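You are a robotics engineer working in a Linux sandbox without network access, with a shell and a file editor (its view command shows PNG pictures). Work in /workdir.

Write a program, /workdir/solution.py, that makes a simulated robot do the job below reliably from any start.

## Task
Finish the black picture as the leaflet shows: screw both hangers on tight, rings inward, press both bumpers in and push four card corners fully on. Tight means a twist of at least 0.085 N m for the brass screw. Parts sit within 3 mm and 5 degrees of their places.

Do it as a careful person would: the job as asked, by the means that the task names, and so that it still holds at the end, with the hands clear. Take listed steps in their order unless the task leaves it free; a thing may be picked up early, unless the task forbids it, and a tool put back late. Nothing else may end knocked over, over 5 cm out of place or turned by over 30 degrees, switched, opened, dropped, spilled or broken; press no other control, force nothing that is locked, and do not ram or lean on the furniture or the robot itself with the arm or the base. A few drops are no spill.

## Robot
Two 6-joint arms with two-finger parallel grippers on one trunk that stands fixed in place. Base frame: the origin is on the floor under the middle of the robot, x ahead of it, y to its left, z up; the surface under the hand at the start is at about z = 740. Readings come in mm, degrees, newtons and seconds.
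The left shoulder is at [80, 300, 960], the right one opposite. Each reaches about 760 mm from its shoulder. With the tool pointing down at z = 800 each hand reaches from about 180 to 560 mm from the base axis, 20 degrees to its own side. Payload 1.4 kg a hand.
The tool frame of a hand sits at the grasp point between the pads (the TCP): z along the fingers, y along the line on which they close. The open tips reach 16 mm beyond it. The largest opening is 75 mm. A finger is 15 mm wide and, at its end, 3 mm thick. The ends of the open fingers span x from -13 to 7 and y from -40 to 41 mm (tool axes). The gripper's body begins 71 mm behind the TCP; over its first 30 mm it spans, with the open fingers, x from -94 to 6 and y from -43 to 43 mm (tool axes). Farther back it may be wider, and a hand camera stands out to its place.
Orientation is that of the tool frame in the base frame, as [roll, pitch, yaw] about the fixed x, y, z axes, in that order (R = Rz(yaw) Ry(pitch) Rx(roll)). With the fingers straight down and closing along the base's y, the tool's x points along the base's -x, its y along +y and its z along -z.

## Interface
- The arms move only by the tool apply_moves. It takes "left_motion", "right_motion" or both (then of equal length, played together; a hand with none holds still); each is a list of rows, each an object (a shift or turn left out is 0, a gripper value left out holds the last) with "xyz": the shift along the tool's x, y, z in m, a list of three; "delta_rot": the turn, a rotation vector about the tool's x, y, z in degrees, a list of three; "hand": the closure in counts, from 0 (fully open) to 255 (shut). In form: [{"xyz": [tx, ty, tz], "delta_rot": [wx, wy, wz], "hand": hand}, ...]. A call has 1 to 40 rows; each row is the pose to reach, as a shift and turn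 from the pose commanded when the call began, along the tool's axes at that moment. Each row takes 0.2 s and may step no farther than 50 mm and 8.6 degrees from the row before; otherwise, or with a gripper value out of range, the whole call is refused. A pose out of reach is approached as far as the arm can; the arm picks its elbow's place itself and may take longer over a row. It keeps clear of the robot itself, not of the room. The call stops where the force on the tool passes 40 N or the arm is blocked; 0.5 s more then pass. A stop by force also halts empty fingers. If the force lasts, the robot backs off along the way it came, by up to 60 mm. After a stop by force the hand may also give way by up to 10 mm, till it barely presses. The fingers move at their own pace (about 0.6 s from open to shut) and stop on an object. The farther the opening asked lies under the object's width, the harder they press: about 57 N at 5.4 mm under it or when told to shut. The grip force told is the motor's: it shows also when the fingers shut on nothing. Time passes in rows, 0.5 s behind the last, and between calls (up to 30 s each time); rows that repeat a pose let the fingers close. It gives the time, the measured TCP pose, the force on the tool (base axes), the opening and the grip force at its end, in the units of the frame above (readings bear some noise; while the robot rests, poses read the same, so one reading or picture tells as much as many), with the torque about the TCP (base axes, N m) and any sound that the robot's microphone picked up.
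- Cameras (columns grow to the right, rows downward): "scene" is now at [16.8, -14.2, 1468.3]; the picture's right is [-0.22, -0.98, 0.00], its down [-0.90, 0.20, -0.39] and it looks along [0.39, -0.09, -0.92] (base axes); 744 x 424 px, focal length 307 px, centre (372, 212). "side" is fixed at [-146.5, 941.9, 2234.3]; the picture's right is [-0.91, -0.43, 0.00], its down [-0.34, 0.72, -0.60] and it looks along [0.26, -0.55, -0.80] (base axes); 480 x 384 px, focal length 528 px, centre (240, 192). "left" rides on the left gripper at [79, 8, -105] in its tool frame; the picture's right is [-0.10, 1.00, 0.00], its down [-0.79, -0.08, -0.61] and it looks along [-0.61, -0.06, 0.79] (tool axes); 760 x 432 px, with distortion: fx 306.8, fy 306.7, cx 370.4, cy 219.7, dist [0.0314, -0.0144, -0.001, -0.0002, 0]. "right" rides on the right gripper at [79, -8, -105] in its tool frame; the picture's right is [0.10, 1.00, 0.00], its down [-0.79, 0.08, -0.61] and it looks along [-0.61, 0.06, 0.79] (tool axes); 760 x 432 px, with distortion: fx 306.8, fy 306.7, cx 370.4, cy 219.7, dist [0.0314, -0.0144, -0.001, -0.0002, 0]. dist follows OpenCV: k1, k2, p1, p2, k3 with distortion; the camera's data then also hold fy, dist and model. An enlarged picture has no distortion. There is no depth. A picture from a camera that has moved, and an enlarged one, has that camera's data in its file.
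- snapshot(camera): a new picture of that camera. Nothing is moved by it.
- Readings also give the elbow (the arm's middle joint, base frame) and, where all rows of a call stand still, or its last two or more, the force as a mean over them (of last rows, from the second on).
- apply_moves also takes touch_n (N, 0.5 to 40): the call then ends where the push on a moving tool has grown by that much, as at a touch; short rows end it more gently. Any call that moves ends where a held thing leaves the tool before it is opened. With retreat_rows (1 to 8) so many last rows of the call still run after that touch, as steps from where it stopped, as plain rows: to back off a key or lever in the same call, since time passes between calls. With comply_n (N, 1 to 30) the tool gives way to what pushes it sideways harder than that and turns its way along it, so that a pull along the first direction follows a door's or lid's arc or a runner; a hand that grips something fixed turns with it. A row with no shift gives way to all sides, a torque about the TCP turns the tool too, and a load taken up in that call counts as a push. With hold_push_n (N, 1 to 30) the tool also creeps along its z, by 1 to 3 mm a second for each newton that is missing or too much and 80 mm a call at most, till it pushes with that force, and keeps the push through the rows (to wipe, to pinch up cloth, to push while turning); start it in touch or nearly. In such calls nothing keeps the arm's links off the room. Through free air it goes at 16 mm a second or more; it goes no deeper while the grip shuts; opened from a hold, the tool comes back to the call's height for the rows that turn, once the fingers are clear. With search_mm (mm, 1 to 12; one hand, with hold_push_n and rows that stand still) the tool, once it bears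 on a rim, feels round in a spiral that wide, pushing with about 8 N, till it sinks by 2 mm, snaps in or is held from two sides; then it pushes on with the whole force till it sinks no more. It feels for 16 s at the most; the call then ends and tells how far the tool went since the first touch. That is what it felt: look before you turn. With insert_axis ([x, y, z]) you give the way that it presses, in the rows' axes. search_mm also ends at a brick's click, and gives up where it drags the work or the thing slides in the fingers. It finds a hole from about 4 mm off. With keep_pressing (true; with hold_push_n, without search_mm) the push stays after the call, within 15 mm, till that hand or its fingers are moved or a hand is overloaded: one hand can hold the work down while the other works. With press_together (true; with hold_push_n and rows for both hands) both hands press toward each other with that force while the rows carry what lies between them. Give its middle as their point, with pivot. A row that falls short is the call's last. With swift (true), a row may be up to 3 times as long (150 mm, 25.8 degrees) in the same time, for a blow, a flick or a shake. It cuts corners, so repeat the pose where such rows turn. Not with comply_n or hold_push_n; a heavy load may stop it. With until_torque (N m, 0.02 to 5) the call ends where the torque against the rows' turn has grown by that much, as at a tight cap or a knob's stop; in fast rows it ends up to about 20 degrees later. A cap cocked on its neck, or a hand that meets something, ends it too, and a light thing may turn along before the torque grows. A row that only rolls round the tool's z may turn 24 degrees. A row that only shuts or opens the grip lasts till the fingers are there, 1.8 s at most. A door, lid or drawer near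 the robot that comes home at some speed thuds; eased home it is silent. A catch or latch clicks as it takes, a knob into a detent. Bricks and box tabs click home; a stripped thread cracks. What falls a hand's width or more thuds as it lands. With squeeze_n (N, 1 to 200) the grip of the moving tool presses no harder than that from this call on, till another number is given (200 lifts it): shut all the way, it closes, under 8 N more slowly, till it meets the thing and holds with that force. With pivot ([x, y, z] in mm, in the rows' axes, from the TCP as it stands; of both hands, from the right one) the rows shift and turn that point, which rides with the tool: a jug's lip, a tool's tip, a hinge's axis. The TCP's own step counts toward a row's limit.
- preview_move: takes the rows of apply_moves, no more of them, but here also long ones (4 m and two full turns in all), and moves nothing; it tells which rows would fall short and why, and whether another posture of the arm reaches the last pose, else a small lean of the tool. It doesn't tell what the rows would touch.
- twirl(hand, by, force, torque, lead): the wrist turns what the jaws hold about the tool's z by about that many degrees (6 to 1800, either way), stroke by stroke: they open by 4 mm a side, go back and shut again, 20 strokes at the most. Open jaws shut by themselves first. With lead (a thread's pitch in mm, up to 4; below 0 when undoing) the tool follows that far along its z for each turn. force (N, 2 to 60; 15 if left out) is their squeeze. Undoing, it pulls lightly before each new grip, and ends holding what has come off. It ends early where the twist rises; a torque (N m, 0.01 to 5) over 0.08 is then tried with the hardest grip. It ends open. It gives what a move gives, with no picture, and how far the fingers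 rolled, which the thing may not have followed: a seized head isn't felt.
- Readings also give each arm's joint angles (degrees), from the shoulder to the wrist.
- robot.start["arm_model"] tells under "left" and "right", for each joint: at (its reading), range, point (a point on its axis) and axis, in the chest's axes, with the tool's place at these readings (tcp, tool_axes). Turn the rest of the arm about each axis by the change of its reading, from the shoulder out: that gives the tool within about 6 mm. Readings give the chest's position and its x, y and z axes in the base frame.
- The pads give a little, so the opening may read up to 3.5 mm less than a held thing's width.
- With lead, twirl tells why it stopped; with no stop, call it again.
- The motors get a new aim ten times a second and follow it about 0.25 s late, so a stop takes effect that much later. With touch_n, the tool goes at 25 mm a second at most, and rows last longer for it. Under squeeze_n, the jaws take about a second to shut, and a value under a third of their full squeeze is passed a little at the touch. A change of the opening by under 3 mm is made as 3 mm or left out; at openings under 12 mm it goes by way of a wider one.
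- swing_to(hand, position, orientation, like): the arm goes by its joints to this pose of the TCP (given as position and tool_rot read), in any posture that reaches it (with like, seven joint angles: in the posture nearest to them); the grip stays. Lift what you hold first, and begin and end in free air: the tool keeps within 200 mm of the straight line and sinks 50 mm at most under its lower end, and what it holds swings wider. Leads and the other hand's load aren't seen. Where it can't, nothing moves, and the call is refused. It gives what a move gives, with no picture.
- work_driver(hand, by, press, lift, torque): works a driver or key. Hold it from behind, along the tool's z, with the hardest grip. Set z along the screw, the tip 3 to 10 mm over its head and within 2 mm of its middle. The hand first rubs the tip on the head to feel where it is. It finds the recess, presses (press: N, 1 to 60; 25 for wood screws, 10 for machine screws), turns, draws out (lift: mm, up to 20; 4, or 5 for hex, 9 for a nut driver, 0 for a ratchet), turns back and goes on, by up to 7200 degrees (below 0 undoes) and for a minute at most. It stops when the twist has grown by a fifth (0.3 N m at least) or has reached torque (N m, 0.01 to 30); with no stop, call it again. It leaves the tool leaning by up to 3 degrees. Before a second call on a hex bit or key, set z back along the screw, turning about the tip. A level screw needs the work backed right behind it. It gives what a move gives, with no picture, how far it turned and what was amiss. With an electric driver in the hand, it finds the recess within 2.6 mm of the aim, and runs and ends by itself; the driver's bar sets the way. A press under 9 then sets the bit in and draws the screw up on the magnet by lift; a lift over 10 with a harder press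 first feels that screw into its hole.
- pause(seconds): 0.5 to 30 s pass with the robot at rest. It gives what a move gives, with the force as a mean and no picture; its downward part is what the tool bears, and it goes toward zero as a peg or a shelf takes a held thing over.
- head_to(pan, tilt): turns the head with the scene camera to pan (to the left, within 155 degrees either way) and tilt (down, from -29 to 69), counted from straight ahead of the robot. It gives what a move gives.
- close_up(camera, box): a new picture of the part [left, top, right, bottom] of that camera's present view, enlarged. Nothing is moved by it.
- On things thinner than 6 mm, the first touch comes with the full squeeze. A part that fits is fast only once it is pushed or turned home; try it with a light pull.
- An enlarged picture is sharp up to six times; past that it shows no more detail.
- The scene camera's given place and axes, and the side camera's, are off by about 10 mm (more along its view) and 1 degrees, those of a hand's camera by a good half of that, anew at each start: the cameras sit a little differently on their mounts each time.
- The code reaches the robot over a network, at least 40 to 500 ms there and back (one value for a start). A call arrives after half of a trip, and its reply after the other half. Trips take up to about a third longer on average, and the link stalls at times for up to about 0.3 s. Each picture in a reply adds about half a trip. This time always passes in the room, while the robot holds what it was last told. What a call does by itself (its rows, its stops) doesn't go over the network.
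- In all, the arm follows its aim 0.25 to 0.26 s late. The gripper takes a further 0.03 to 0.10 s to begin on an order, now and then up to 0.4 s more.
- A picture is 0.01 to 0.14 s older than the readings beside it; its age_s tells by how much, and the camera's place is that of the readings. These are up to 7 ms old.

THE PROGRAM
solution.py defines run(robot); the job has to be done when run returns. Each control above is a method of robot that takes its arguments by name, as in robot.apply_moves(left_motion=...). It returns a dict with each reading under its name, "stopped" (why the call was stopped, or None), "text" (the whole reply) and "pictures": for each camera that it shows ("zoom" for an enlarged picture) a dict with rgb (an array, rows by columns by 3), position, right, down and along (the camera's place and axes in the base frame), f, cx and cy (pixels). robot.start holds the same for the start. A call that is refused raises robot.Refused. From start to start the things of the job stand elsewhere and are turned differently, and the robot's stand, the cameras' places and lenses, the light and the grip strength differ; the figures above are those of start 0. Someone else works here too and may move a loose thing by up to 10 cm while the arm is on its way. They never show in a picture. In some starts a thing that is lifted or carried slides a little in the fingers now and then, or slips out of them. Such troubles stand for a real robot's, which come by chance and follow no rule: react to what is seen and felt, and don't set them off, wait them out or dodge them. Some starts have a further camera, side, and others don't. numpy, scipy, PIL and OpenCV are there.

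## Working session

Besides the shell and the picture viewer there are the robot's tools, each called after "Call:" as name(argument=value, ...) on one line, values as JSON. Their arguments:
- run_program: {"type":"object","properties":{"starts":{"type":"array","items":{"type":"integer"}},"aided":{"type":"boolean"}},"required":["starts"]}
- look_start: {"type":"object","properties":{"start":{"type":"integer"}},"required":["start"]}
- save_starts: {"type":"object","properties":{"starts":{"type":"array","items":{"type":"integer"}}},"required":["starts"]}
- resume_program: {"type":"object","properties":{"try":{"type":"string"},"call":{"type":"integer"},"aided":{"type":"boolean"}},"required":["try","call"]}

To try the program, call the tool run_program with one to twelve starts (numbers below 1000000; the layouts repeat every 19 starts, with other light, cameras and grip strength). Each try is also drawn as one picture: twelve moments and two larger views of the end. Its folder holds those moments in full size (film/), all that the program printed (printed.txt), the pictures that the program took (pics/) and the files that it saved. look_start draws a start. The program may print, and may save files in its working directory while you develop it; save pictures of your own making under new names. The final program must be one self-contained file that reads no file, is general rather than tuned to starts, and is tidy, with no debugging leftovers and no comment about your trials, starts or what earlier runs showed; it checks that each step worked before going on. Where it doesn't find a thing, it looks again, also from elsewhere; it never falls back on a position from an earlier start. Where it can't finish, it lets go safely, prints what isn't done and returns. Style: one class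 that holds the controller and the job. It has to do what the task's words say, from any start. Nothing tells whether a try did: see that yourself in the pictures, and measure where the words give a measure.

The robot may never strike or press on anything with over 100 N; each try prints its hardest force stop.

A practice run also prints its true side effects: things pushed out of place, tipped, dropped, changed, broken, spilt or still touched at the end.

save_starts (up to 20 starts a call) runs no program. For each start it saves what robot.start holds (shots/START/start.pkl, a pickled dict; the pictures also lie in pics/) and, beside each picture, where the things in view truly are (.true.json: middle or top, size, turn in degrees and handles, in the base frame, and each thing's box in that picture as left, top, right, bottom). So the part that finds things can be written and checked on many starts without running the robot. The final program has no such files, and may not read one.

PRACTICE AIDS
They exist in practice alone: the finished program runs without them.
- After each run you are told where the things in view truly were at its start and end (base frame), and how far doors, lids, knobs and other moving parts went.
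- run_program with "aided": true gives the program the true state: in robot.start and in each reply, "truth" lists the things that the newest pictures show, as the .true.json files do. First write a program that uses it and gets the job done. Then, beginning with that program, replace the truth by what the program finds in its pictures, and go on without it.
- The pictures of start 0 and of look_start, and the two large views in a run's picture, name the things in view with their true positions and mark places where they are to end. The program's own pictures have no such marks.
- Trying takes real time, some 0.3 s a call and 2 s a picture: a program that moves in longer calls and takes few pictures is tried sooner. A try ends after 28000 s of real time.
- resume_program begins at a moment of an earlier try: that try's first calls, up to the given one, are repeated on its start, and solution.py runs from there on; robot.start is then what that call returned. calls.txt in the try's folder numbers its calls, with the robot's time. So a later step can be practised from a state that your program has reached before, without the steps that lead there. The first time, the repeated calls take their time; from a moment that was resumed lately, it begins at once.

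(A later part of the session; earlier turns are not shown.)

```bash
cd /workdir; cat src/a_*.py src/b_*.py
```

```text
"""Fits hangers, screws, bumpers and card corners to the black picture.

Lengths are in mm and angles in degrees. A pose is a 4 x 4 matrix; most
helpers also take stacks of them.
"""
import itertools
from types import SimpleNamespace as Record

import cv2
import numpy as np
from scipy.optimize import least_squares
from scipy.sparse.csgraph import dijkstra
from scipy.spatial import ConvexHull
from scipy.spatial.transform import Rotation


# ---------------------------------------------------------------- poses

def turn(axis, degrees):
    """The turn about 'x', 'y' or 'z'."""
    angle = np.radians(degrees)
    i, j = {'x': (1, 2), 'y': (2, 0), 'z': (0, 1)}[axis]
    pose = np.zeros(np.shape(angle) + (4, 4)) + np.eye(4)
    pose[..., i, i] = pose[..., j, j] = np.cos(angle)
    pose[..., j, i] = np.sin(angle)
    pose[..., i, j] = -pose[..., j, i]
    return pose


def shift(x=0.0, y=0.0, z=0.0):
    pose = np.zeros(np.broadcast(x, y, z).shape + (4, 4)) + np.eye(4)
    pose[..., 0, 3], pose[..., 1, 3], pose[..., 2, 3] = x, y, z
    return pose


def pose_of(position, axes):
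    pose = shift(*position)
    pose[:3, :3] = Rotation.from_matrix(axes).as_matrix()
    return pose


def twist(step):
    """The pose of a shift and a rotation vector, six numbers in all."""
    pose = shift(*step[:3])
    pose[:3, :3] = cv2.Rodrigues(np.radians(np.array(step[3:], float)))[0]
    return pose


def gap(pose, origin):
    """The shift and rotation vector that lead from origin to pose, in outer axes."""
    rotation = Rotation.from_matrix(pose[..., :3, :3] @ origin[..., :3, :3].swapaxes(-1, -2))
    return np.concatenate([pose[..., :3, 3] - origin[..., :3, 3], rotation.as_rotvec(degrees=True)], -1)


def stepped(pose, step):
    """The reverse of gap."""
    return shift(*pose[:3, 3]) @ twist(step) @ shift(*-pose[:3, 3]) @ pose


def carry(pose, points):
    """Points, given in the pose's axes, in outer axes."""
    points = np.asarray(points, float)
    if points.ndim == 1:
        return pose[..., :3, :3] @ points + pose[..., :3, 3]
    return points @ pose[..., :3, :3].swapaxes(-1, -2) + pose[..., None, :3, 3]


def norm(vectors):
    return np.linalg.norm(vectors, axis=-1)


def unit(vectors):
    return vectors / np.maximum(norm(vectors), 1e-9)[..., None]


def wrap(degrees):
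    return (degrees + 180) % 360 - 180


def heading(pose):
    return np.degrees(np.arctan2(pose[..., 1, 0], pose[..., 0, 0]))


inverse = np.linalg.inv


# ---------------------------------------------------------------- the robot

DOWN = turn('y', 180)
SHOULDER = (60.0, 300.0, 960.0)
SHOULDER_OUT, UPPER_ARM, FOREARM, WRIST = 20.0, 264.0, 252.25, 74.05
FOREARM_BEND = 13.772
WRIST_TO_TCP = np.array([43.97, 0.0, 166.28])
JOINT_LOW = np.array([-148.0, -88, 20, -88, -88, -118])
JOINT_HIGH = np.array([148.0, 118, 175, 88, 88, 118])
STICTION = np.array([0.2, 0.4, 0.4, 0.25, 0.25, 0.25])
STIFFNESS = np.array([1.4, 1.4, 1.4, 0.175, 0.175, 0.175])  # N m a degree
FULL_OPENING = 75.0
SHELF = (shift(20, 0, -850), np.array([195.0, 440, 22]))

# How an arm differs from its readings: six joint offsets, the sag of joints
# 2 to 5, the play of joint 1, the pose of its foot and that of its camera.
OFFSETS, SAG, PLAY, FOOT, MOUNT = slice(0, 6), slice(6, 10), 10, slice(11, 17), slice(17, 23)
FAULT_MEAN = np.r_[np.zeros(6), 0.04, 0.07, 0.65, 0.45, -0.09, np.zeros(12)]
FAULT_SPREAD = np.r_[1.5, 1.5, 1.5, 4, 3, 4, 0.04, 0.08, 0.2, 0.25, 0.03,
                     20, 16, 4, 0.8, 0.8, 0.3, 5, 5, 6, 0.5, 0.5, 0.5]


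def arm_frames(side, joints):
    """The tool's pose, the shoulder, the elbow and the pose of the wrist's first link."""
    swing, lift, bend, pitch, lean, roll = np.moveaxis(joints, -1, 0)
    upper = shift(SHOULDER[0], side * SHOULDER[1], SHOULDER[2]) @ turn('z', swing) @ shift(SHOULDER_OUT)
    elbow = upper @ turn('y', lift) @ shift(z=UPPER_ARM)
    wrist = elbow @ turn('y', bend - FOREARM_BEND) @ shift(z=FOREARM) @ turn('y', pitch + FOREARM_BEND - 180)
    tool = wrist @ shift(z=-WRIST) @ turn('x', lean) @ turn('z', roll) @ DOWN @ shift(*WRIST_TO_TCP)
    return tool, upper[..., :3, 3], elbow[..., :3, 3], wrist


def arm_joints(side, tool):
    """The joint angles for a tool pose; out of reach, they break the limits."""
    hub = carry(tool, -WRIST_TO_TCP) - np.multiply(SHOULDER, (1, side, 1))
    swing = np.degrees(np.arctan2(hub[..., 1], hub[..., 0]))
    local = turn('z', -swing) @ tool @ DOWN
    total = np.arctan2(local[..., 0, 2], local[..., 2, 2])
    lean = -np.arcsin(np.clip(local[..., 1, 2], -1, 1))
    roll = np.arctan2(local[..., 1, 0], local[..., 1, 1])
    out = np.hypot(hub[..., 0], hub[..., 1]) - SHOULDER_OUT + WRIST * np.sin(total)
    up = hub[..., 2] + WRIST * np.cos(total)
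    bend = np.arccos(np.clip((out**2 + up**2 - UPPER_ARM**2 - FOREARM**2) / (2 * UPPER_ARM * FOREARM), -1, 1))
    lift = np.arctan2(out, up) - np.arctan2(FOREARM * np.sin(bend), UPPER_ARM + FOREARM * np.cos(bend))
    lift, bend, total, lean, roll = np.degrees([lift, bend + np.radians(FOREARM_BEND), total, lean, roll])
    return np.stack([swing, lift, bend, wrap(total + 180 - lift - bend), lean, roll], -1)


def gravity_torques(side, joints):
    """What the arm's own weight loads on joints 2 to 5, in N m."""
    tool, shoulder, elbow, wrist = arm_frames(side, joints)
    knuckle, hub = wrist[..., :3, 3], carry(tool, -WRIST_TO_TCP)
    weights = [(14.4, (shoulder + elbow) / 2), (9.6, (elbow + knuckle) / 2), (4.6, knuckle),
               (3.9, carry(wrist, [40, 0, -WRIST])), (7.4, carry(tool, [-35, 0, -90]))]
    torques = []
    for first, pivot, column in ((0, shoulder, 1), (1, elbow, 1), (2, knuckle, 1), (3, hub, 0)):
        moment = sum(weight * (point - pivot) for weight, point in weights[first:]) / 1000
        torques.append(moment[..., 0] * wrist[..., 1, column] - moment[..., 1] * wrist[..., 0, column])
    return np.stack(torques, -1)


def force_torques(side, joints, point, force):
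    """The joint torques, in N m, of a force (base axes) at a point of the tool."""
    points = carry(arm_frames(side, joints[..., None, :] + np.vstack([np.zeros(6), 0.1 * np.eye(6)]))[0], point)
    return (points[..., 1:, :] - points[..., :1, :]) @ force / np.radians(0.1) / 1000


def joint_errors(side, faults, joints, slack=0.0):
    """By how much the joints truly lie beyond their readings."""
    errors = np.zeros(np.shape(joints)) + faults[OFFSETS]
    errors[..., 0] += faults[PLAY] * slack
    errors[..., 1:5] += faults[SAG] * gravity_torques(side, joints)
    return errors


def foot_pose(side, faults):
    foot = shift(*np.multiply(SHOULDER, (1, side, 1)))
    return foot @ twist(faults[FOOT]) @ inverse(foot)


def beads(start, end, count, radius):
    """A row of spheres (x, y, z, radius)."""
    return np.c_[np.linspace(start, end, count), np.full(count, float(radius))]


def hand_spheres(side, opening):
    """Spheres in tool axes that cover the fingers, the gripper and its camera."""
    finger = np.vstack([beads((4.5, 1.5, 13.5), (-5.5, 1.5, 13.5), 3, 2.2), beads((3.5, 2, 7), (-10, 2, 7), 3, 3.2),
                        beads((2.5, 2.5, -1), (-16, 2.5, -1), 3, 4.5), beads((1, 3.5, -12), (-24, 3.5, -12), 3, 6.5),
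                        beads((-2, 6, -28), (-36, 6, -28), 3, 10), beads((-5, 10, -52), (-55, 10, -52), 3, 16)])
    finger[:, 1] += opening / 2
    body = [beads((x, -32, -86), (x, 32, -86), 3, 21) for x in (-8, -44, -80)]
    camera = (83, 8 * side, -110)
    return np.vstack([finger, finger * (1, -1, 1, 1), *body, beads((-44, 0, -115), (-44, 0, -175), 3, 38),
                      beads((10, 0, -130), camera, 3, 13), beads(camera, camera, 1, 26)])


# ---------------------------------------------------------------- the things

def brick(x, y, z):
    return np.array(list(itertools.product(x, y, z)), float)


def circle(radius, x=0.0, y=0.0, z=0.0, count=24):
    angles = np.arange(count) * 2 * np.pi / count
    return np.c_[x + radius * np.cos(angles), y + radius * np.sin(angles), np.full(count, float(z))]


def lathe(*profile):
    return np.vstack([circle(radius, z=z) for radius, z in profile])


def wire(points, radius):
    """One round rod for each stretch between the points."""
    rods = []
        across = np.linalg.svd((b - a)[None])[2][1:]
        rim = circle(radius, count=10)[:, :2] @ across
        rods.append(np.vstack([a + rim, b + rim]))
    return rods


def shape(name, pieces, pitch, loops=(), **more):
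    """A thing made of convex pieces, with flat loops drawn on it.

    The pitch is the spacing of the points at which its outline is tested.
    """
    points = np.vstack(list(pieces) + [loop for loop, _ in loops])
    middle = (points.min(0) + points.max(0)) / 2
    few = points[np.unique((points @ brick(*[(-1, 0.01, 1.02)] * 3).T).argmax(0))]
    return Record(name=name, pieces=pieces, loops=loops, pitch=pitch, points=points, few=few,
                  middle=middle, radius=norm(points - middle).max(), **more)


def pinches(place, width, pad, pitches, squeeze, flips=(0, 180), play=6, worth=1.0):
    """Ways to pinch a thing across the y axis of a place on it, with the pad's point there.

    The grips are the thing's poses in tool axes. Holds of less worth are for tight spots.
    """
    return [Record(grip=inverse(place @ DOWN @ turn('y', pitch) @ turn('z', flip) @ shift(*np.negative(pad))),
                   width=width, opening=width + 2 * play, squeeze=squeeze, pitch=pitch, worth=worth)
            for pitch in pitches for flip in flips]


def resting(model, *turns):
    """The poses in which the thing, so turned, stands on the origin."""
    turns = np.array(turns)
    x, y, _ = carry(turns, model.middle).T
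    return shift(-x, -y, -carry(turns, model.points)[..., 2].min(1)) @ turns


TABLE_Z, BOARD_Z, PICTURE_Z = 740.0, 751.0, 824.0
PICTURE_HALF, PICTURE_THICKNESS = np.array([125.0, 100.0]), 22.0
SCREW_HOLES = ((35.75, 85.25), (35.75, -85.25))
BUMPER_HOLES = ((-109.4, 30.1), (-109.4, -30.1))
SCREW_TRAVEL = 9.45
QUADRANTS = ((1, 1), (-1, 1), (-1, -1), (1, -1))
UPRIGHT, ROUND = np.eye(4), turn('z', np.arange(0.0, 360, 10))
ALL_ROUND, SLANTS = np.arange(-180.0, 180, 5), np.arange(-50.0, 51, 10)

# The picture's origin is in the middle of its back, with x toward its top.
PICTURE = shape('picture', [], 5, [(np.c_[np.multiply((124.2, 98.7), QUADRANTS), np.zeros(4)], 1)]
                + [(circle(2.6, *hole, count=16), -1) for hole in SCREW_HOLES + BUMPER_HOLES])
# How yellow its back is: the rim, the tape, the panel and the label, as (near, far, half width, shade).
PICTURE_PATTERN = ((-125, 125, 100, 1.0), (-105, 105, 79, 2.0), (-81, 81, 56, 0.9), (50, 72, 25, 0.0))

# Of each part: the turns that leave it alike, how far it wobbles in the fingers,
# the range of its tints, the score that marks a find, its holds, the ways in which it may rest, those in which it
# waits for a new hold, and the tilts from which it drops into these.
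RING_PLANE = shift(13.6, 0, 3) @ turn('y', -56)
RING = carry(RING_PLANE, np.vstack([(0, -7, 0), (0, -9.5, 0), np.roll(circle(9.5, 10.8, count=12), 3, 0)[:7],
                                    (0, 9.5, 0), (0, 7, 0)]))
RING_HOLDS = pinches(RING_PLANE @ shift(8.5) @ turn('y', 56), 21.6, (0.5, 0, 10), ALL_ROUND, 25)
HANGER = shape('hanger', [brick((-8.4, 15.4), (-7.2, 7.2), (0, 1.55)), brick((11.5, 15.5), (-7.2, 7.2), (1.55, 4.4))]
               + wire(RING, 1.1), 1.2, [(circle(3.17, z=1.55, count=16), 0), (circle(3.17, count=16)[::-1], 0)],
               alike=UPRIGHT[None], wobble=2, tints=((-1, -1), (0.26, 0.42)), sure=0.6, tilts=[UPRIGHT],
               holds=RING_HOLDS + pinches(shift(-1, 0, 0.7), 14.4, (0, 0, 12), ALL_ROUND, 25))
ASKEW = (25, -25, 155, -155)
HANGER.holds += pinches(RING_PLANE @ shift(8) @ turn('y', 56), 21.6, (0, 0, 11), SLANTS, 12, ASKEW, 3.5, 0.3)
HANGER.holds += pinches(shift(-3, 0, 0.7), 14.4, (0, 0, 11), SLANTS - 60, 12, ASKEW, 5, 0.3)
for place in (RING_PLANE @ shift(17.5) @ turn('y', 90), shift(-4, 0, 0.8) @ turn('y', -90)):
    HANGER.holds += pinches(place @ turn('z', 90), 2, (0, 0, 11), SLANTS, 25, worth=0.33)
    for lean in (0, 20, -20):
        HANGER.holds += pinches(place @ shift(z=1.5) @ turn('y', lean) @ turn('z', 90), 2, (0, 0, 12.5), SLANTS[1::2], 25,
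                                (0, 180) + ASKEW, 4.5, 0.25 - abs(lean) / 300)
HANGER.holds += [hold for aside in (-3, 0, 3.5) for hold in pinches(
    RING_PLANE @ shift(9) @ turn('y', 56), 21.6, (aside, 0, 12.5), SLANTS, 25, play=3, worth=0.7)]
HANGER.rests = resting(HANGER, UPRIGHT, turn('y', 60), turn('y', 210), turn('x', 80), turn('x', -80))
HANGER.waits = HANGER.rests[:2]

SCREW = shape('screw', [lathe((1.8, 0), (2.5, 0.9), (2.5, 12)), lathe((4.5, 12), (4.5, 14.8), (3.6, 16))], 0.7,
              [(circle(2.85, z=16, count=16), 0)], alike=ROUND, wobble=4,
              tints=((0, 0.6), (2, 4)), sure=0.6, tilts=[UPRIGHT],
              holds=pinches(shift(z=13.4), 9, (0, 0, 11.5), ALL_ROUND, 25, (0,)))
SCREW.holds += pinches(shift(z=14.5), 9, (0, 0, 13.3), SLANTS, 25, (0,), 3, 0.6)
SCREW.rests = resting(SCREW, UPRIGHT, turn('y', 80), turn('y', 180), turn('y', 13))
SCREW.waits = SCREW.rests[:2]

BUMPER = shape('bumper', [lathe((1, 0), (2.4, 2.4), (2.4, 6)), lathe((7.5, 6), (7.5, 13), (5.3, 15.6))], 1,
               [(circle(5.3, z=15.6, count=16), 0)], alike=ROUND, wobble=2,
               tints=((-0.2, -0.3), (0.2, 0.32)), sure=0.65, tilts=turn('y', np.array([0.0, 14, -14])),
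               holds=pinches(shift(z=10), 15, (0, 0, 12), ALL_ROUND, 25, (0,)))
BUMPER.holds += pinches(shift(z=11.8), 15, (0, 0, 12.5), SLANTS, 25, (0,), 3.5, 0.7)
BUMPER.holds += pinches(shift(z=8.5), 15, (0, 0, 12), SLANTS + 180, 25, (0,), worth=0.9)
BUMPER.rests = resting(BUMPER, UPRIGHT, turn('y', 90), turn('y', 180), turn('y', 43))
BUMPER.waits = BUMPER.rests[:2]

# A corner stands on its mouth with its tip along z. It is held by its faces or, very gently, by a wall's ends.
CORNER_FACE = np.array([(x, 13.55, z) for x, z in ((-34.2, 0), (-36.8, 3.6), (0, 40.3), (36.8, 3.6), (34.2, 0))])
CORNER_FACES = [CORNER_FACE, CORNER_FACE * (-1, -1, 1)]
CORNER_TIP, CORNER_DEPTH = np.array([0, 0, 40.3]), 37.8
CORNER = shape('corner', [np.vstack(CORNER_FACES)], 2, [(face, 0) for face in CORNER_FACES],
               alike=turn('z', np.array([0.0, 180])), wobble=0.4, tints=((0.08, 0.15), (0.45, 0.58)), sure=0.7,
               tilts=[UPRIGHT] + [turn('y', way) @ turn('x', -28) @ turn('y', -way) for way in (0, 110, -110)],
               holds=pinches(shift(z=31), 27, (0, 0, 11), np.arange(-50.0, 51, 10), 18, (0,))
               + pinches(shift(25, 0, 7), 27, (0, 0, 11), np.arange(80.0, 151, 10), 10)
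               + [hold for wall in (45, -45) for pitch in np.arange(-40.0, 71, 5) for hold in pinches(
                   shift(z=3.55) @ turn('y', wall) @ shift(0, 2, 23) @ turn('y', -90) @ turn('x', -90),
                   52, (0, 0, np.interp(pitch, (20, 60), (4, 10))), [pitch], 9)])
CORNER.rests = resting(CORNER, turn('x', 90), UPRIGHT, turn('y', 135))
CORNER.waits = CORNER.rests[:1]

PARTS_BOARD = shape('parts board', [brick((-130, 130), (-110, 110), (-11, 0))], 8)
CORNER_BOARD = shape('corner board', [brick((-120, 120), (-110, 110), (-11, 0))], 8)
LEAFLET_LEAN = turn('y', 31)
LEAFLET = shape('leaflet', [carry(LEAFLET_LEAN, brick((0, 1), (-212, 212), (0, 300)))], 12)
BLOCK = shape('tool block', [brick((-35, 35), (-52.5, 52.5), (0, 70))], 4, [(circle(5, z=70, count=12), -1)])
DRIVER = shape('driver', [np.vstack([circle(radius, 15 * x, 15 * y, z, 12) for x, y in QUADRANTS
                                     for radius, z in ((2, 111), (6, 115), (6, 216), (2, 220))])], 4,
               alike=turn('z', np.array([0.0, 90, 180, 270])),
               holds=pinches(shift(z=172), 42, (-6, 0, -4), np.arange(-90.0, -34, 5), 200, (0,), 0))
DRIVER.room = (-26, -24, 60), (26, 24, 222)
DRIVER.few = np.vstack([DRIVER.few, brick((0,), (0,), range(0, 100, 12)), circle(28, z=100, count=8)])
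BIT = shape('bit', [lathe((0.4, 0), (3.1, 7.5), (3.1, 45))], 0.7)
FINGER_END = np.array([(6.3, 0, -6), (6.3, 0, 13.2), (4.5, 0, 15), (-5.3, 0, 15), (-24, 0, -6),
                       (5.8, 6, -6), (5.8, 2.3, 13), (4.2, 1.8, 14.7), (-5.3, 1.8, 14.7), (-22, 4, -6)])
FINGER = np.vstack([FINGER_END, brick((-70, 7), (0, 26), (-60,))])
PALM = brick((-94, 8), (-66, 66), (-100, -60))
FINGERS = shape('fingers', [(FINGER_END + (0, FULL_OPENING / 2, 0)) * (1, sign, 1) for sign in (1, -1)], 0.5)


def corner_seat(quadrant):
    """The pose of a fitted corner in the picture's axes."""
    return (shift(*PICTURE_HALF * quadrant, -PICTURE_THICKNESS / 2) @ turn('z', np.degrees(np.arctan2(*quadrant[::-1])))
            @ turn('y', 90) @ turn('z', 90) @ shift(z=-CORNER_DEPTH))


def corner_entries():
    """Poses, from its seat, in which a corner hangs partly on; and how much worse each is than straight and deep."""
    poses, costs = [], []
    for skew, aside, depth in itertools.product((0, 9, -9, 17, -17, 25, -25), (0, 8, -8, 15, -15, 19, -19), (15, 19, 23)):
        widest = max(depth * np.tan(np.radians(45 + sign * skew)) + sign * aside for sign in (1, -1))
        if abs(aside) + depth < CORNER_DEPTH - 3 and widest < 33:
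            poses.append(shift(z=CORNER_DEPTH) @ turn('y', skew) @ shift(-aside, 0, -depth))
            costs.append(0.01 * abs(skew) + 0.005 * abs(aside) + 0.03 * (23 - depth))
    return np.array(poses), np.array(costs)
```

```bash
cd /workdir; cat src/c_*.py
```

```text
# ---------------------------------------------------------------- pictures

def view_of(picture, pose):
    """A picture together with the pose of the camera that took it."""
    return Record(image=picture['rgb'].astype(np.float32), pose=pose, hidden=np.zeros(picture['rgb'].shape[:2], np.uint8),
                  focal=np.array([picture['f'], picture.get('fy', picture['f'])], float),
                  centre=np.array([picture['cx'], picture['cy']], float) - 0.5,
                  distortion=np.array(picture.get('dist', np.zeros(5)), float))


def project(view, points):
    local = (points - view.pose[:3, 3]) @ view.pose[:3, :3]
    x, y = np.moveaxis(local[..., :2] / np.maximum(local[..., 2:], 1), -1, 0)
    k1, k2, p1, p2, _ = view.distortion
    square = np.minimum(x * x + y * y, 2.6)
    gain = 1 + k1 * square + k2 * square**2
    bent = [x * gain + 2 * p1 * x * y + p2 * (square + 2 * x * x),
            y * gain + 2 * p2 * x * y + p1 * (square + 2 * y * y)]
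    return np.stack(bent, -1) * view.focal + view.centre


def rays(view, pixels):
    flat = (np.reshape(pixels, (-1, 1, 2)) - view.centre) / view.focal
    flat = cv2.undistortPoints(flat, np.eye(3), view.distortion).reshape(-1, 2)
    return unit(np.c_[flat, np.ones(len(flat))] @ view.pose[:3, :3].T)


def on_level(view, pixels, z):
    """Where the pixels' rays meet the level z."""
    along = rays(view, pixels)
    return view.pose[:3, 3] + along * ((z - view.pose[2, 3]) / along[:, 2])[:, None]


def in_picture(view, pixels, margin=0.0):
    size = np.array(view.image.shape[1::-1])
    return ((pixels >= margin) & (pixels <= size - 1 - margin)).all(-1)


def sample(image, pixels):
    pixels = pixels.astype(np.float32)
    return cv2.remap(image, pixels[..., 0], pixels[..., 1], cv2.INTER_LINEAR, borderMode=cv2.BORDER_REPLICATE)


def blur(image, sigma):
    return cv2.GaussianBlur(image, (0, 0), sigma)


def aimed_view(view, point, reach, grain):
    """The view as by a camera aimed at the point, at grain mm a pixel."""
    along = point - view.pose[:3, 3]
    right = unit(np.cross(view.pose[:3, 1], along))
    axes = np.c_[right, np.cross(unit(along), right), unit(along)]
    half, focal = int(reach / grain), norm(along) / grain
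    row, column = np.mgrid[-half:half + 1, -half:half + 1]
    pixels = project(view, view.pose[:3, 3] + np.dstack([column, row, np.full(row.shape, focal)]) @ axes.T)
    image = sample(blur(view.image, max(0.3, 0.45 * view.focal[0] / focal)), pixels)
    return Record(image=image, pose=pose_of(view.pose[:3, 3], axes), focal=np.full(2, focal),
                  centre=np.full(2, float(half)), distortion=np.zeros(5), hidden=~in_view(view, pixels))


def outline(view, model, pose, coarseness=1.0):
    """Points of the model's outline in this view, their outward normals in the picture and their shades.

    A shade of 1 says that the inside is the brighter side, -1 the darker, 0 either.
    """
    starts, ends, owners, shades, hulls = [], [], [], [], []
    for index, piece in enumerate(model.pieces):
        pixels = project(view, carry(pose, piece))
        order = cv2.convexHull(pixels.astype(np.float32), returnPoints=False).ravel()
        hulls.append(pixels[order])
        starts.append(piece[order])
        ends.append(piece[np.roll(order, -1)])
        owners += [index] * len(order)
        shades += [0] * len(order)
    eye = carry(inverse(pose), view.pose[:3, 3])
    for loop, shade in model.loops:
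        if unit(np.cross(loop[1] - loop[0], loop[2] - loop[1])) @ unit(eye - loop[0]) > 0.1:
            starts.append(np.roll(loop, -1, 0))
            ends.append(loop)
            owners += [-1] * len(loop)
            shades += [shade] * len(loop)
    if not starts:
        return np.zeros((0, 3)), np.zeros((0, 2)), np.zeros(0)
    starts, ends, owners = np.vstack(starts), np.vstack(ends), np.array(owners)
    lengths = norm(np.cross(ends - starts, unit(starts - eye))) / (model.pitch * coarseness)
    lengths = np.maximum(lengths, np.where(owners < 0, 1 / coarseness, 1e-6))
    marks = np.arange(0.5, lengths.sum())
    edge = np.searchsorted(np.cumsum(lengths), marks)
    left = (np.cumsum(lengths)[edge] - marks) / lengths[edge]
    points = ends[edge] + (starts - ends)[edge] * left[:, None]
    tangents = unit(project(view, carry(pose, ends)) - project(view, carry(pose, starts)))[edge]
    normals = tangents[:, ::-1] * (1, -1)
    beyond = project(view, carry(pose, points)) + normals * 0.2 * view.focal[0] / norm(eye)
    free = np.ones(len(points), bool)
    for index, hull in enumerate(hulls):
        outward = (np.roll(hull, -1, 0) - hull)[:, ::-1] * (1, -1)
        covered = (beyond @ outward.T < (hull * outward).sum(1)).all(1)
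        free &= ~covered | (owners[edge] == index) | (owners[edge] < 0)
    return points[free], normals[free], np.array(shades)[edge][free]


def hide(view, pieces, rim=2):
    """Marks what the convex pieces cover in the view as not to be trusted."""
    for piece in pieces:
        hull = cv2.convexHull(np.clip(project(view, piece), -1e4, 1e4).astype(np.int32))
        cv2.fillConvexPoly(view.hidden, hull, 1)
        cv2.polylines(view.hidden, [hull], True, 1, max(1, 2 * rim))


def in_view(view, pixels):
    """Which of the pixels lie in the picture and are not hidden."""
    inside = in_picture(view, pixels, 3)
    column, row = np.rint(pixels * inside[..., None]).astype(int).T
    return inside & (view.hidden[row, column].T == 0)


def edge_field(image, faint=2.5):
    """Edge directions as complex numbers of the doubled angle, near 1 in size at clear edges."""
    smooth = blur(image, 0.7)
    slope = (cv2.Sobel(smooth, -1, 1, 0) + 1j * cv2.Sobel(smooth, -1, 0, 1)) / 8
    return (slope**2).sum(2) / ((np.abs(slope)**2).sum(2) + faint**2)


def search(view, model, poses, reach, grain, keep=4):
    """Slides each pose up to reach over its level; gives the best matches as (score, pose)."""
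    centre = np.mean([carry(pose, model.middle) for pose in poses], 0)
    near = aimed_view(view, centre, reach + 1.5 * model.radius + 8 * grain, grain)
    field = (edge_field(near.image, 6.0) * ~near.hidden).astype(np.complex64)
    span = int(reach / grain)
    windows = np.lib.stride_tricks.sliding_window_view(field, (2 * span + 1, 2 * span + 1))
    matches = []
    for pose in poses:
        points, normals, _ = outline(near, model, pose, 1.6)
        if len(points) < 8:
            continue
        corner = np.clip(np.rint(project(near, carry(pose, points))).astype(int) - span, 0, len(windows) - 1)
        wanted = ((normals[:, 0] - 1j * normals[:, 1])**2).astype(np.complex64)
        scores = np.tensordot(wanted, windows[corner[:, 1], corner[:, 0]], 1).real / len(points)
        row, column = np.unravel_index(scores.argmax(), scores.shape)
        middle = carry(pose, model.middle)
        found = on_level(near, project(near, middle) + (column - span, row - span), middle[2])[0]
        matches.append((float(scores.max()), shift(*(found - middle)) @ pose))
    return sorted(matches, key=lambda match: -match[0])[:keep]


def likeness(view, model, pose):
    """How well the model, so posed, accounts for the picture (0 to 1), and the colour inside it."""
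    near = aimed_view(view, carry(pose, model.middle), 1.3 * model.radius + 3, model.pitch / 2)
    points, normals, _ = outline(near, model, pose)
    field = edge_field(near.image, 6.0) * ~near.hidden
    column, row = np.rint(project(near, carry(pose, points)) + normals * [[[-0.7]], [[0.7]]]).astype(int).T
    agreement = (field[row, column].T * (normals[:, 0] - 1j * normals[:, 1])**2).real.max(0).mean()
    shown, near.hidden = ~near.hidden, np.zeros(field.shape, np.uint8)
    hide(near, [carry(pose, piece) for piece in model.pieces], 0)
    inside = near.image[(near.hidden > 0) & shown]
    return agreement, np.median(inside, axis=0) if len(inside) else np.zeros(3)


def nearest_edges(view, pixels, normals, shades, reach):
    """How far along each normal the likeliest edge lies, and how clear it is (0 to 1)."""
    steps = np.arange(-np.ceil(reach) - 1.5, np.ceil(reach) + 1.6, 0.5)
    line = pixels[:, None] + normals[:, None] * steps[:, None]
    side = normals[:, None, ::-1] * (1, -1)
    strips = [sample(view.image, line + side * k) for k in (-1.2, 0, 1.2)]
    profile = sum(strips) / 3
    across = norm(profile[:, 4:] + profile[:, 3:-1] - profile[:, 1:-3] - profile[:, :-4]) / 3
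    along = norm(strips[2] - strips[0])[:, 2:-2] / 2.4
    before, here, after = across[:, :-2], across[:, 1:-1], across[:, 2:]
    clear = np.clip((here**2 - along[:, 1:-1]**2) / (here**2 + along[:, 1:-1]**2 + 9), 0, 1)
    merit = clear * np.sqrt(here) * np.exp(-(steps[3:-3] / reach)**2) * ((here >= before) & (here > after))
    merit *= (profile[:, 5:-1] - profile[:, 1:-5]).sum(2) * shades[:, None] <= 0
    best = np.arange(len(pixels)), merit.argmax(1)
    curve = np.minimum(before[best] + after[best] - 2 * here[best], -1e-6)
    offsets = steps[3:-3][best[1]] + np.clip((before[best] - after[best]) / curve / 4, -0.3, 0.3)
    return offsets, clear[best] * (merit[best] > 0)


def align(view, model, pose, doubt, reaches):
    """Fits the model's outline to the edges in the view.

    The doubt is the covariance of the pose as stepped() moves it; the reaches
    are the search widths in pixels. Gives the pose, its new doubt and the
    share of the outline that lies on clear edges.
    """
    prior, firmness, score = pose, inverse(doubt), 0.0
    for reach in reaches:
        points, normals, shades = outline(view, model, pose)
        pixels = project(view, carry(pose, points))
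        seen = in_view(view, pixels)
        if seen.sum() < 12:
            return Record(pose=prior, doubt=inverse(firmness), score=0.0, seen=0.0)
        points, normals, pixels = points[seen], normals[seen], pixels[seen]
        offsets, clear = nearest_edges(view, pixels, normals, shades[seen], reach)
        world = carry(pose, points)
        motions = [axis for axis in np.eye(3)] + [np.radians(np.cross(axis, world - pose[:3, 3])) for axis in np.eye(3)]
        slopes = np.array([((project(view, world + 0.01 * motion) - pixels) * normals).sum(1) * 100
                           for motion in motions]).T
        step, drift = np.zeros(6), gap(pose, prior)
        for width in np.maximum(np.array([1, 0.5, 0.25, 0.15]) * reach, 0.6):
            weights = clear / (1 + ((offsets - slopes @ step) / width)**2)**2 / (2 * width)**2
            doubt = inverse(slopes.T * weights @ slopes + firmness)
            step = doubt @ (slopes.T @ (weights * offsets) - firmness @ drift)
        pose = stepped(pose, step)
        score = np.mean(clear * np.exp(-((offsets - slopes @ step) / 1.5)**2))
    return Record(pose=pose, doubt=doubt, score=score, seen=seen.mean())


def merge(pose, doubt, fit, eye, scatter=0.25):
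    """Weighs a pose against a fit seen from the eye, whose depth is little sure. Gives the pose and its doubt."""
    sight = np.r_[fit.pose[:3, 3] - eye, 0, 0, 0]
    noise = fit.doubt + spread(*[scatter] * 3, 0.5, 0.5, 0.5) + np.outer(sight, sight) * 0.012**2
    gain = doubt @ inverse(doubt + noise)
    return stepped(pose, gain @ gap(fit.pose, pose)), doubt - gain @ doubt


def spread(*sigmas):
    return np.diag(np.square(np.array(sigmas, float)))


def whitener(doubt):
    return inverse(np.linalg.cholesky(doubt))


def plan_view(view, z, low, high, grain):
    """The level z as seen from above, with the place of each pixel."""
    x, y = np.meshgrid(np.arange(low[0], high[0], grain), np.arange(low[1], high[1], grain))
    places = np.dstack([x, y, np.full(x.shape, z)])
    pixels = project(view, places)
    return sample(view.image, pixels) * in_picture(view, pixels)[..., None], places


def tints(image):
    """How much redder than green, and how much greener than blue, each pixel is."""
    red, green, blue = np.moveaxis(np.log(image + 8), -1, 0)
    return red - green, green - blue


def patches(mask, opening=0, least=1):
    """The pixels (column, row) of each patch of the mask, the largest first."""
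    mask = mask.astype(np.uint8)
    if opening:
        mask = cv2.morphologyEx(mask, cv2.MORPH_OPEN, np.ones((opening, opening), np.uint8))
    _, labels, stats, _ = cv2.connectedComponentsWithStats(mask)
    return [np.argwhere(labels == label)[:, ::-1] for label in 1 + np.argsort(-stats[1:, 4]) if stats[label, 4] >= least]


def match_pattern(plan, places, pattern, yaws):
    """The score and pose at which a pattern of shaded rectangles fits a plan view best."""
    grain = places[0, 1, 0] - places[0, 0, 0]
    half = int((np.abs(pattern).max() + 25) / grain)
    y, x = np.mgrid[-half:half + 1, -half:half + 1] * grain
    matches = []
    for yaw in yaws:
        local = (x + 1j * y) * np.exp(-1j * np.radians(yaw))
        template = np.zeros(x.shape, np.float32)
        for near, far, width, shade in pattern:
            template[(local.real > near) & (local.real < far) & (np.abs(local.imag) < width)] = shade
        _, score, _, (column, row) = cv2.minMaxLoc(cv2.matchTemplate(plan, blur(template, 0.8), cv2.TM_CCOEFF_NORMED))
        matches.append((score, shift(*places[row + half, column + half]) @ turn('z', yaw)))
    return max(matches, key=lambda match: match[0])


ON_LEVEL = spread(2, 2, 0.1, 0.3, 0.3, 5)
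ARM_SCATTER = spread(0.35, 0.35, 0.3, 0.12, 0.12, 0.15)
```

```bash
cd /workdir; cat src/d_*.py src/e_*.py
```

```text
class PictureFitter:
    """The robot's controller and the job."""

    def __init__(self, robot):
        self.robot = robot
        self.reply = robot.start
        self.arms = [self.new_arm('right', -1), self.new_arm('left', 1)]
        self.lenses = dict(robot.start['pictures'])
        self.boxes = {}
        self.parts = []
        self.let_downs = []
        self.upset = False
        self.picture = None
        self.scene_pose = None
        self.random = np.random.default_rng(0)
        self.take_in(robot.start)

    # ------------------------------------------------------------ readings

    def new_arm(self, name, side):
        picture = self.robot.start['pictures'].get(name) or self.robot.snapshot(camera=name)['pictures'][name]
        read = self.read_pose(name)
        return Record(name=name, side=side, mount=inverse(read) @ self.given_pose(picture),
                      faults=FAULT_MEAN.copy(), sightings=[], finger_sighting=None, calibrated=False,
                      aim=arm_joints(side, read), slack=np.zeros(6), stiction=STICTION.copy(), held=None, grip=None,
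                      weight=0.0)

    @staticmethod
    def given_pose(picture):
        return pose_of(picture['position'], np.c_[picture['right'], picture['down'], picture['along']])

    def read_pose(self, name):
        axes = Rotation.from_euler('xyz', self.reply[name + '_tool_rot'], degrees=True).as_matrix()
        return pose_of(self.reply[name + '_position'], axes)

    def take_in(self, reply):
        self.reply = reply
        for arm in self.arms:
            arm.joints = arm_joints(arm.side, self.read_pose(arm.name))
            arm.opening = reply[arm.name + '_grip_width']
            arm.force = np.array(reply[arm.name + '_contact_force'])

    def other(self, arm):
        return self.arms[arm is self.arms[0]]

    def tool(self, arm, joints=None, faults=None, slack=0.0):
        """Where the tool truly is at these joint readings, by default the present ones."""
        faults = arm.faults if faults is None else faults
        if joints is None:
            joints, slack = arm.joints, arm.slack[0]
        true = joints + joint_errors(arm.side, faults, joints, slack)
        return foot_pose(arm.side, faults) @ arm_frames(arm.side, true)[0]

    def camera(self, arm):
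        """The true pose of the hand's camera in tool axes."""
        return arm.mount @ twist(arm.faults[MOUNT])

    def joints_for(self, arm, tool):
        """The joint readings at which the tool truly has this pose."""
        true = arm_joints(arm.side, inverse(foot_pose(arm.side, arm.faults)) @ tool)
        return true - joint_errors(arm.side, arm.faults, true - joint_errors(arm.side, arm.faults, true))

    # ------------------------------------------------------------ free space

    def set_box(self, name, pose, low, high):
        low, high = np.array(low, float), np.array(high, float)
        self.boxes[name] = (inverse(pose @ shift(*(low + high) / 2)), (high - low) / 2)

    @staticmethod
    def box_distance(box, points):
        beyond = np.abs(points @ box[0][:3, :3].T + box[0][:3, 3]) - box[1]
        outside = np.maximum(beyond, 0)
        deepest = np.maximum(np.maximum(beyond[..., 0], beyond[..., 1]), beyond[..., 2])
        return np.sqrt(np.einsum('...i,...i', outside, outside)) + np.minimum(deepest, 0)

    @staticmethod
    def limit_margin(joints):
        return np.minimum(joints - JOINT_LOW, JOINT_HIGH - joints).min(-1)

    def spheres(self, arm, joints, opening=None):
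        """Centres and radii of spheres over the hand, the wrist and, as the last seven, the forearm."""
        tool, _, elbow, wrist = arm_frames(arm.side, joints + joint_errors(arm.side, arm.faults, joints))
        hand = hand_spheres(arm.side, arm.opening if opening is None else opening)
        motors = np.array([(0, 0, 0, 48), (45, 0, -35, 38), (55, 0, -WRIST, 42)])
        forearm = np.linspace(elbow, wrist[..., :3, 3], 7, endpoint=False, axis=-2)
        centres = np.concatenate([carry(tool, hand[:, :3]), carry(wrist, motors[:, :3]), forearm], -2)
        return centres, np.r_[hand[:, 3], motors[:, 3], 55, 50, np.full(5, 42)]

    def obstacles(self, ignore=()):
        """The boxes round everything known, but for the named things."""
        boxes = [box for name, box in self.boxes.items() if name not in ignore]
        for part in self.parts:
            if part.name not in ignore and part.pose is not None and not any(arm.held is part for arm in self.arms):
                for points in filter(len, (part.model.pieces[0], np.vstack([np.zeros((0, 3))] + part.model.pieces[1:]))):
                    axes = part.pose @ RING_PLANE if part.model is HANGER and len(points) > 8 else part.pose
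                    local = carry(inverse(axes) @ part.pose, points)
                    boxes.append((inverse(axes @ shift(*(local.min(0) + local.max(0)) / 2)), np.ptp(local, axis=0) / 2))
        return boxes

    def clearance(self, arm, joints, opening=None, ignore=(), loaded=False, fine=False):
        """For each row of joints, how far the arm keeps from everything known; below 0 it doesn't fit.

        For fine work, the fingertips' distances count several times.
        """
        joints = np.atleast_2d(joints)
        result = np.full(len(joints), -99.0)
        valid = np.flatnonzero(self.limit_margin(joints) > 0)
        if len(valid) == 0:
            return result
        joints = joints[valid]
        centres, radii = self.spheres(arm, joints, opening)
        room = (self.box_distance(SHELF, centres) - radii).min(1)
        _, shoulder, elbow, _ = arm_frames(arm.side, joints)
        bulk = np.flatnonzero(radii[:-7] > 9)
        for point in [shoulder - (0, 0, 55), *np.linspace(shoulder, elbow, 5)]:
            room = np.minimum(room, (norm(centres[:, bulk] - point[:, None]) - radii[bulk] - 48).min(1))
        bulk = np.flatnonzero(radii > 9)
        for point, radius in zip(*self.spheres(self.other(arm), self.other(arm).joints)):
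            if radius > 25:
                room = np.minimum(room, (norm(centres[:, bulk] - point) - radii[bulk] - radius - 45).min(1))
        centres = carry(foot_pose(arm.side, arm.faults), centres)
        if loaded and arm.held:
            load = arm.held.model.few
            centres = np.concatenate([centres, carry(self.tool(arm, joints) @ arm.grip, load)], 1)
            radii = np.r_[radii, np.ones(len(load))]
        gain = np.clip(20 / radii, 1, 8) if fine else 1
        for box in self.obstacles(ignore):
            near = np.flatnonzero(self.box_distance(box, centres[:, [0, 46, 52, 58, -1]]).min(1) < 170)
            if len(near):
                room[near] = np.minimum(room[near], ((self.box_distance(box, centres[near]) - radii) * gain).min(1))
        result[valid] = room
        return result

    def in_sight(self, eyes, point, ignore=(), margin=3):
        """Which of the eyes see the point past everything known."""
        line = np.linspace(point + 12 * unit(eyes - point), eyes, 40, axis=-2)
        boxes = [SHELF] + [box for name, box in self.boxes.items() if name not in ignore]
        return np.min([self.box_distance(box, line).min(-1) for box in boxes], 0) > margin

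    def plan_path(self, arm, goal):
        """Joint waypoints from here to the goal that keep well clear of everything known."""
        ends = np.clip([arm.joints, goal], JOINT_LOW + 0.1, JOINT_HIGH - 0.1)
        end_tools = self.tool(arm, ends)
        end_room = self.clearance(arm, ends, loaded=True)
        random = np.random.default_rng(0)
        for margin, count in ((18, 60), (12, 200), (5, 400)):
            margin += 0 if arm.calibrated else 25
            lifted = self.joints_for(arm, shift(z=np.array([25.0, 60, 120]))[:, None] @ end_tools).reshape(-1, 6)
            drawn = self.joints_for(arm, end_tools @ shift(z=np.array([-40.0, -100]))[:, None]).reshape(-1, 6)
            between = ends[0] + (ends[1] - ends[0]) * random.random((count, 6))
            between += random.normal((0, -12, 0, 0, 0, 0), (15, 25, 30, 30, 20, 20), (count, 6)) * random.random((count, 1))
            nodes = np.vstack([lifted, drawn, between])
            free = (self.limit_margin(nodes) > 2) & (self.clearance(arm, nodes, loaded=True) > margin)
            nodes = np.vstack([ends, nodes[free]])
            cost = norm((nodes[:, None] - nodes) * (1.3, 1.2, 1, 1, 1, 1)) + 5
            cost[np.diag_indices(len(nodes))] = 0
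            passed = set()
            for _ in range(400):
                before = dijkstra(cost, indices=0, return_predecessors=True)[1]
                route = [1]
                while route[0] > 0:
                    route.insert(0, before[route[0]])
                if route[0] < 0:
                    break
                legs = [leg for leg in zip(route, route[1:]) if leg not in passed]
                if not legs:
                    return nodes[route]
                a, b = legs[-1]
                leg = np.linspace(nodes[a], nodes[b], int(cost[a, b] / 2.5) + 2)
                away = norm(self.tool(arm, leg)[:, None, :3, 3] - end_tools[:, :3, 3])
                wanted = np.minimum(margin, (end_room - 1.5 + 0.12 * away).min(1))
                if (self.clearance(arm, leg, loaded=True) >= wanted).all():
                    passed.add((a, b))
                else:
                    cost[a, b] = cost[b, a] = 0
        return None

    # ------------------------------------------------------------ moving

    def send(self, arm, aims, opening=None, **options):
        """Plays joint aims as rows. Tells whether they all ran."""
        aims = np.clip(aims, JOINT_LOW + 0.3, JOINT_HIGH - 0.3)
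        for first in range(0, len(aims), 40):
            batch = aims[first:first + 40]
            poses = inverse(arm_frames(arm.side, arm.aim)[0]) @ arm_frames(arm.side, batch)[0]
            rows = [{'xyz': (step[:3] / 1000).tolist(), 'delta_rot': step[3:].tolist()}
                    for step in gap(poses, np.eye(4)).round(4)]
            if opening is not None:
                rows[0]['hand'] = round(255 * (1 - opening / FULL_OPENING))
            self.take_in(self.robot.apply_moves(**{arm.name + '_motion': rows}, **options))
            if self.reply['stopped'] or 'out of reach' in self.reply['text']:
                arm.aim, arm.slack = arm.joints, np.zeros(6)
                return False
            arm.aim = batch[-1]
        return True

    def rows_along(self, arm, waypoints, stride):
        """Joint rows along the waypoints that start and end gently, stride mm apart at the most."""
        fine = np.vstack([np.linspace(a, b, 30) for a, b in zip(waypoints, waypoints[1:])])
        poses = arm_frames(arm.side, fine)[0]
        steps = gap(poses[1:], poses[:-1])
        spent = np.r_[0, np.cumsum(np.maximum(norm(steps[:, :3]) / stride, norm(steps[:, 3:]) / min(7, stride / 2)))]
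        ease = min(0.4, spent[-1] / 4)
        marks = np.linspace(ease, spent[-1] - ease, int(np.ceil(spent[-1] - 2 * ease)) + 1)
        marks = np.r_[marks, spent[-1]] if spent[-1] > 1 else spent[-1:]
        return np.array([np.interp(marks, spent, column) for column in fine.T]).T

    @staticmethod
    def droop(arm, joints):
        """By how much the joints must aim beyond their place to bear the load in the hand."""
        if not arm.weight:
            return 0.0
        return force_torques(arm.side, joints, carry(arm.grip, arm.held.model.middle), (0, 0, arm.weight)) / STIFFNESS

    def push(self, arm, tool, point, force, stride=10.0, hold=0):
        """Aims the joints so that the tool, were it at this pose, would press with the force at its point."""
        joints = self.joints_for(arm, tool)
        aim = (joints + arm.slack * arm.stiction + self.droop(arm, joints)
               + force_torques(arm.side, joints, point, np.array(force, float)) / STIFFNESS)
        return self.send(arm, np.vstack([self.rows_along(arm, [arm.aim, aim], stride)] + [aim] * hold))

    def follow(self, arm, rows, opening=None, touching=False):
        """Takes the joints through the rows, aiming ahead of each joint by its friction."""
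        slacks, slack, before = [], arm.slack, arm.joints
        for row in rows:
            slack, before = np.where(np.abs(row - before) > 0.015, np.sign(row - before), slack), row
            slacks.append(slack)
        aims = rows + np.array(slacks) * arm.stiction + self.droop(arm, rows)
        lead_in = self.rows_along(arm, [arm.aim, aims[0]], 40)[:-1]
        reversed_by = slack - arm.slack
        if not self.send(arm, np.vstack([lead_in, aims, aims[-1]]), opening):
            return False
        arm.slack = slack
        lag = rows[-1] - arm.joints
        if not touching and np.abs(lag).max() < 3:
            arm.stiction = np.clip(arm.stiction + 0.03 * np.clip(lag, -0.4, 0.4) * reversed_by, 0.08, 0.8)
            arm.aim = arm.joints + slack * arm.stiction + self.droop(arm, arm.joints)
        return True

    def travel(self, arm, goal, opening=None):
        """Goes to the joint goal by a free way."""
        path = self.plan_path(arm, goal)
        return path is not None and self.follow(arm, self.rows_along(arm, path, 36 if arm.held else 42), opening)

    def glide(self, arm, *tools, stride=12.0, opening=None, touching=False):
        """Goes in straight lines through the tool poses."""
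        tools = [self.tool(arm), *tools]
        poses = [stepped(a, gap(b, a) * share) for a, b in zip(tools, tools[1:]) for share in (0.25, 0.5, 0.75, 1)]
        path = np.vstack([arm.joints, self.joints_for(arm, np.array(poses))])
        return self.follow(arm, self.rows_along(arm, path, stride), opening, touching)

    def settle(self, arm, tool, point, tolerance, weights=(1, 1, 0.4)):
        """Nudges the tool until its point (tool axes) is where it would be at the given pose. Gives the error left."""
        goal, weights = tool @ shift(*point), np.r_[weights, 0.25, 0.25, 0.25]
        for attempt in range(20):
            error = gap(goal, self.tool(arm) @ shift(*point)) * weights
            if max(norm(error[:3]), 1.5 * norm(error[3:])) < tolerance * (1 + attempt / 16) or attempt == 19:
                return norm(error[:3])
            poses = self.tool(arm, arm.joints + np.vstack([np.zeros(6), 0.1 * np.eye(6)])) @ shift(*point)
            slopes = (gap(poses[1:], poses[0]) * weights * 10).T
            aim = arm.aim + 0.8 * np.linalg.solve(slopes.T @ slopes + 0.08 * np.eye(6), slopes.T @ error)
            if np.abs(aim - arm.joints - self.droop(arm, arm.joints)).max() > 2.5:
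                return norm(error[:3])
            self.send(arm, np.array([aim]))

    def nudge(self, arm, step, stride=2.5):
        """Shifts the aim by a small step from where it is."""
        change = self.joints_for(arm, shift(*step) @ self.tool(arm)) - self.joints_for(arm, self.tool(arm))
        return self.send(arm, self.rows_along(arm, [arm.aim, arm.aim + change], stride))

    def set_jaws(self, arm, opening, squeeze=200.0):
        self.send(arm, np.array([arm.aim] * 2), min(opening, FULL_OPENING), squeeze_n=squeeze)

    def park(self, arm):
        """Folds the arm away, out of the scene camera's view and the other arm's way."""
        rest = np.array([52.0 * arm.side, -22, 112, 84, 0, -20 * arm.side])
        return np.abs(arm.joints - rest).max() < 4 or self.travel(arm, rest) or self.travel(arm, rest)

    # ------------------------------------------------------------ cameras

    def look(self, arm=None, points=None):
        """A view from the hand's camera or, with no arm, the scene camera; enlarged round the points."""
        name = arm.name if arm else 'scene'
        pose = self.tool(arm) @ self.camera(arm) if arm else self.scene_pose
        if points is None:
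            picture = self.lenses[name] = self.robot.snapshot(camera=name)['pictures'][name]
        else:
            whole = view_of(self.lenses[name], pose)
            pixels, size = project(whole, points), np.array(whole.image.shape[1::-1])
            pixels = np.clip(pixels, 0, size)
            half = size / 2 * np.clip((np.ptp(pixels, axis=0) / size).max(), 1 / 6, 0.95)
            centre = np.clip((pixels.min(0) + pixels.max(0)) / 2, half, size - half)
            box = np.rint(np.r_[centre - half, centre + half]).astype(int).tolist()
            picture = self.robot.close_up(camera=name, box=box)['pictures']['zoom']
        view = view_of(picture, self.given_pose(picture) if pose is None else pose)
        if arm:
            fingers = [(FINGER + (0, arm.opening / 2, 0)) * (1, sign, 1) for sign in (1, -1)]
            hide(view, [carry(self.tool(arm), piece) for piece in fingers + [PALM]], 2 if arm.finger_sighting else 12)
        return view

    def look_at(self, arm, point, reach):
        return self.look(arm, point + reach * np.vstack([np.eye(3), -np.eye(3), 0.58 * brick(*[(-1, 1)] * 3)]))

    def viewpoints(self, arm, point, distances, rise, ignore=()):
        """Free joint postures at which the hand's camera sees the point, rise degrees above its axis."""
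        bearing, slope, roll, distance = (grid.ravel() for grid in np.meshgrid(
            np.arange(-180.0, 180, 20), np.arange(0.0, 66, 13), (-25.0, 0, 25), distances))
        cameras = (shift(*point) @ turn('z', bearing) @ turn('x', 180 - slope) @ turn('z', roll)
                   @ shift(z=-distance) @ turn('x', -rise))
        joints = self.joints_for(arm, cameras @ inverse(self.camera(arm)))
        good = np.flatnonzero(self.limit_margin(joints) > 5)
        good = good[self.clearance(arm, joints[good]) > (12 if arm.calibrated else 45)]
        good = good[self.in_sight(cameras[good, :3, 3], point, ignore)]
        return joints[good], cameras[good]

    @staticmethod
    def effort(arm, joints):
        return norm(joints - arm.joints)

    # ------------------------------------------------------------ calibration

    def sight_picture(self, arm):
        """Measures where the hand's camera sees the picture, and corrects the arm's model by it."""
        view = self.look(arm, carry(self.picture, 1.1 * PICTURE.points) if arm.sightings else None)
        guesses = [stepped(self.picture, (0, 0, z, 0, 0, yaw)) for z in range(-24, 25, 12) for yaw in range(-9, 10, 3)]
        starts = [self.picture] + [match[1] for match in search(view, PICTURE, guesses, 60, 3.0, 5)]
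        fit = max((align(view, PICTURE, start, spread(20, 20, 20, 6, 6, 6), (18, 12, 8, 5, 3, 2)) for start in starts),
                  key=lambda fit: fit.score)
        if fit.score < 0.65 or fit.seen < 0.4:
            return False
        arm.sightings.append(Record(joints=arm.joints, slack=arm.slack[0], seen=inverse(view.pose) @ fit.pose,
                                    place=self.picture, weight=whitener(fit.doubt + ARM_SCATTER)))
        self.fit_faults(arm)
        return True

    def sight_fingers(self, arm):
        """Measures where the hand's camera sees its own open fingertips."""
        view = self.look(arm, carry(self.tool(arm), brick((-5, 15), (-58, 58), (0, 20))))
        view.pose, view.hidden[:] = arm.mount, 0
        starts = search(view, FINGERS, [shift(z=z) for z in np.arange(-14.0, 15, 2)], 24, 0.5, 3)
        fit = max((align(view, FINGERS, start, spread(8, 8, 8, 1, 1, 1), (8, 5, 3, 2)) for _, start in starts),
                  key=lambda fit: fit.score)
        if fit.score > 0.4:
            arm.finger_sighting = Record(seen=inverse(arm.mount) @ fit.pose,
                                         weight=whitener(fit.doubt + spread(0.05, 0.05, 0.05, 0.7, 1.5, 0.4)))
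            self.fit_faults(arm)

    def fit_faults(self, arm):
        joints, slack, seen, place, weight = (np.array([getattr(sighting, key) for sighting in arm.sightings])
                                              for key in ('joints', 'slack', 'seen', 'place', 'weight'))

        def misfit(faults):
            mount = arm.mount @ twist(faults[MOUNT])
            errors = gap(self.tool(arm, joints, faults, slack) @ mount @ seen, place)
            parts = [np.einsum('nij,nj->ni', weight, errors).ravel(), (faults - FAULT_MEAN) / FAULT_SPREAD]
            if arm.finger_sighting:
                parts.append(arm.finger_sighting.weight @ gap(mount @ arm.finger_sighting.seen, np.eye(4)))
            return np.concatenate(parts)

        arm.faults = least_squares(misfit, arm.faults, x_scale=FAULT_SPREAD, loss='soft_l1', f_scale=2.5,
                                   ftol=1e-4, max_nfev=30).x

    def calibrate(self, arm):
        """Learns the arm's faults from views of the picture in postures as unlike as may be."""
        self.park(self.other(arm))
        visited = []
        for _ in range(12):
            joints, cameras = self.viewpoints(arm, self.picture[:3, 3], (250.0, 310.0), 8)
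            if visited:
                novelty = norm((joints[:, None] - visited) * (2, 1.5, 1, 1, 1.5, 0.7)).min(1)
                merit = np.minimum(novelty, 90) - 0.2 * self.effort(arm, joints)
            else:
                merit = -self.effort(arm, joints) - 200 * cameras[:, 2, 2]
            visited.append(joints[merit.argmax()])
            if self.travel(arm, visited[-1], FULL_OPENING) and self.sight_picture(arm) and not arm.finger_sighting:
                self.sight_fingers(arm)
            arm.calibrated = len(arm.sightings) >= 3 and bool(arm.finger_sighting)
            if len(arm.sightings) >= 6 and arm.calibrated:
                break
        return arm.calibrated
```

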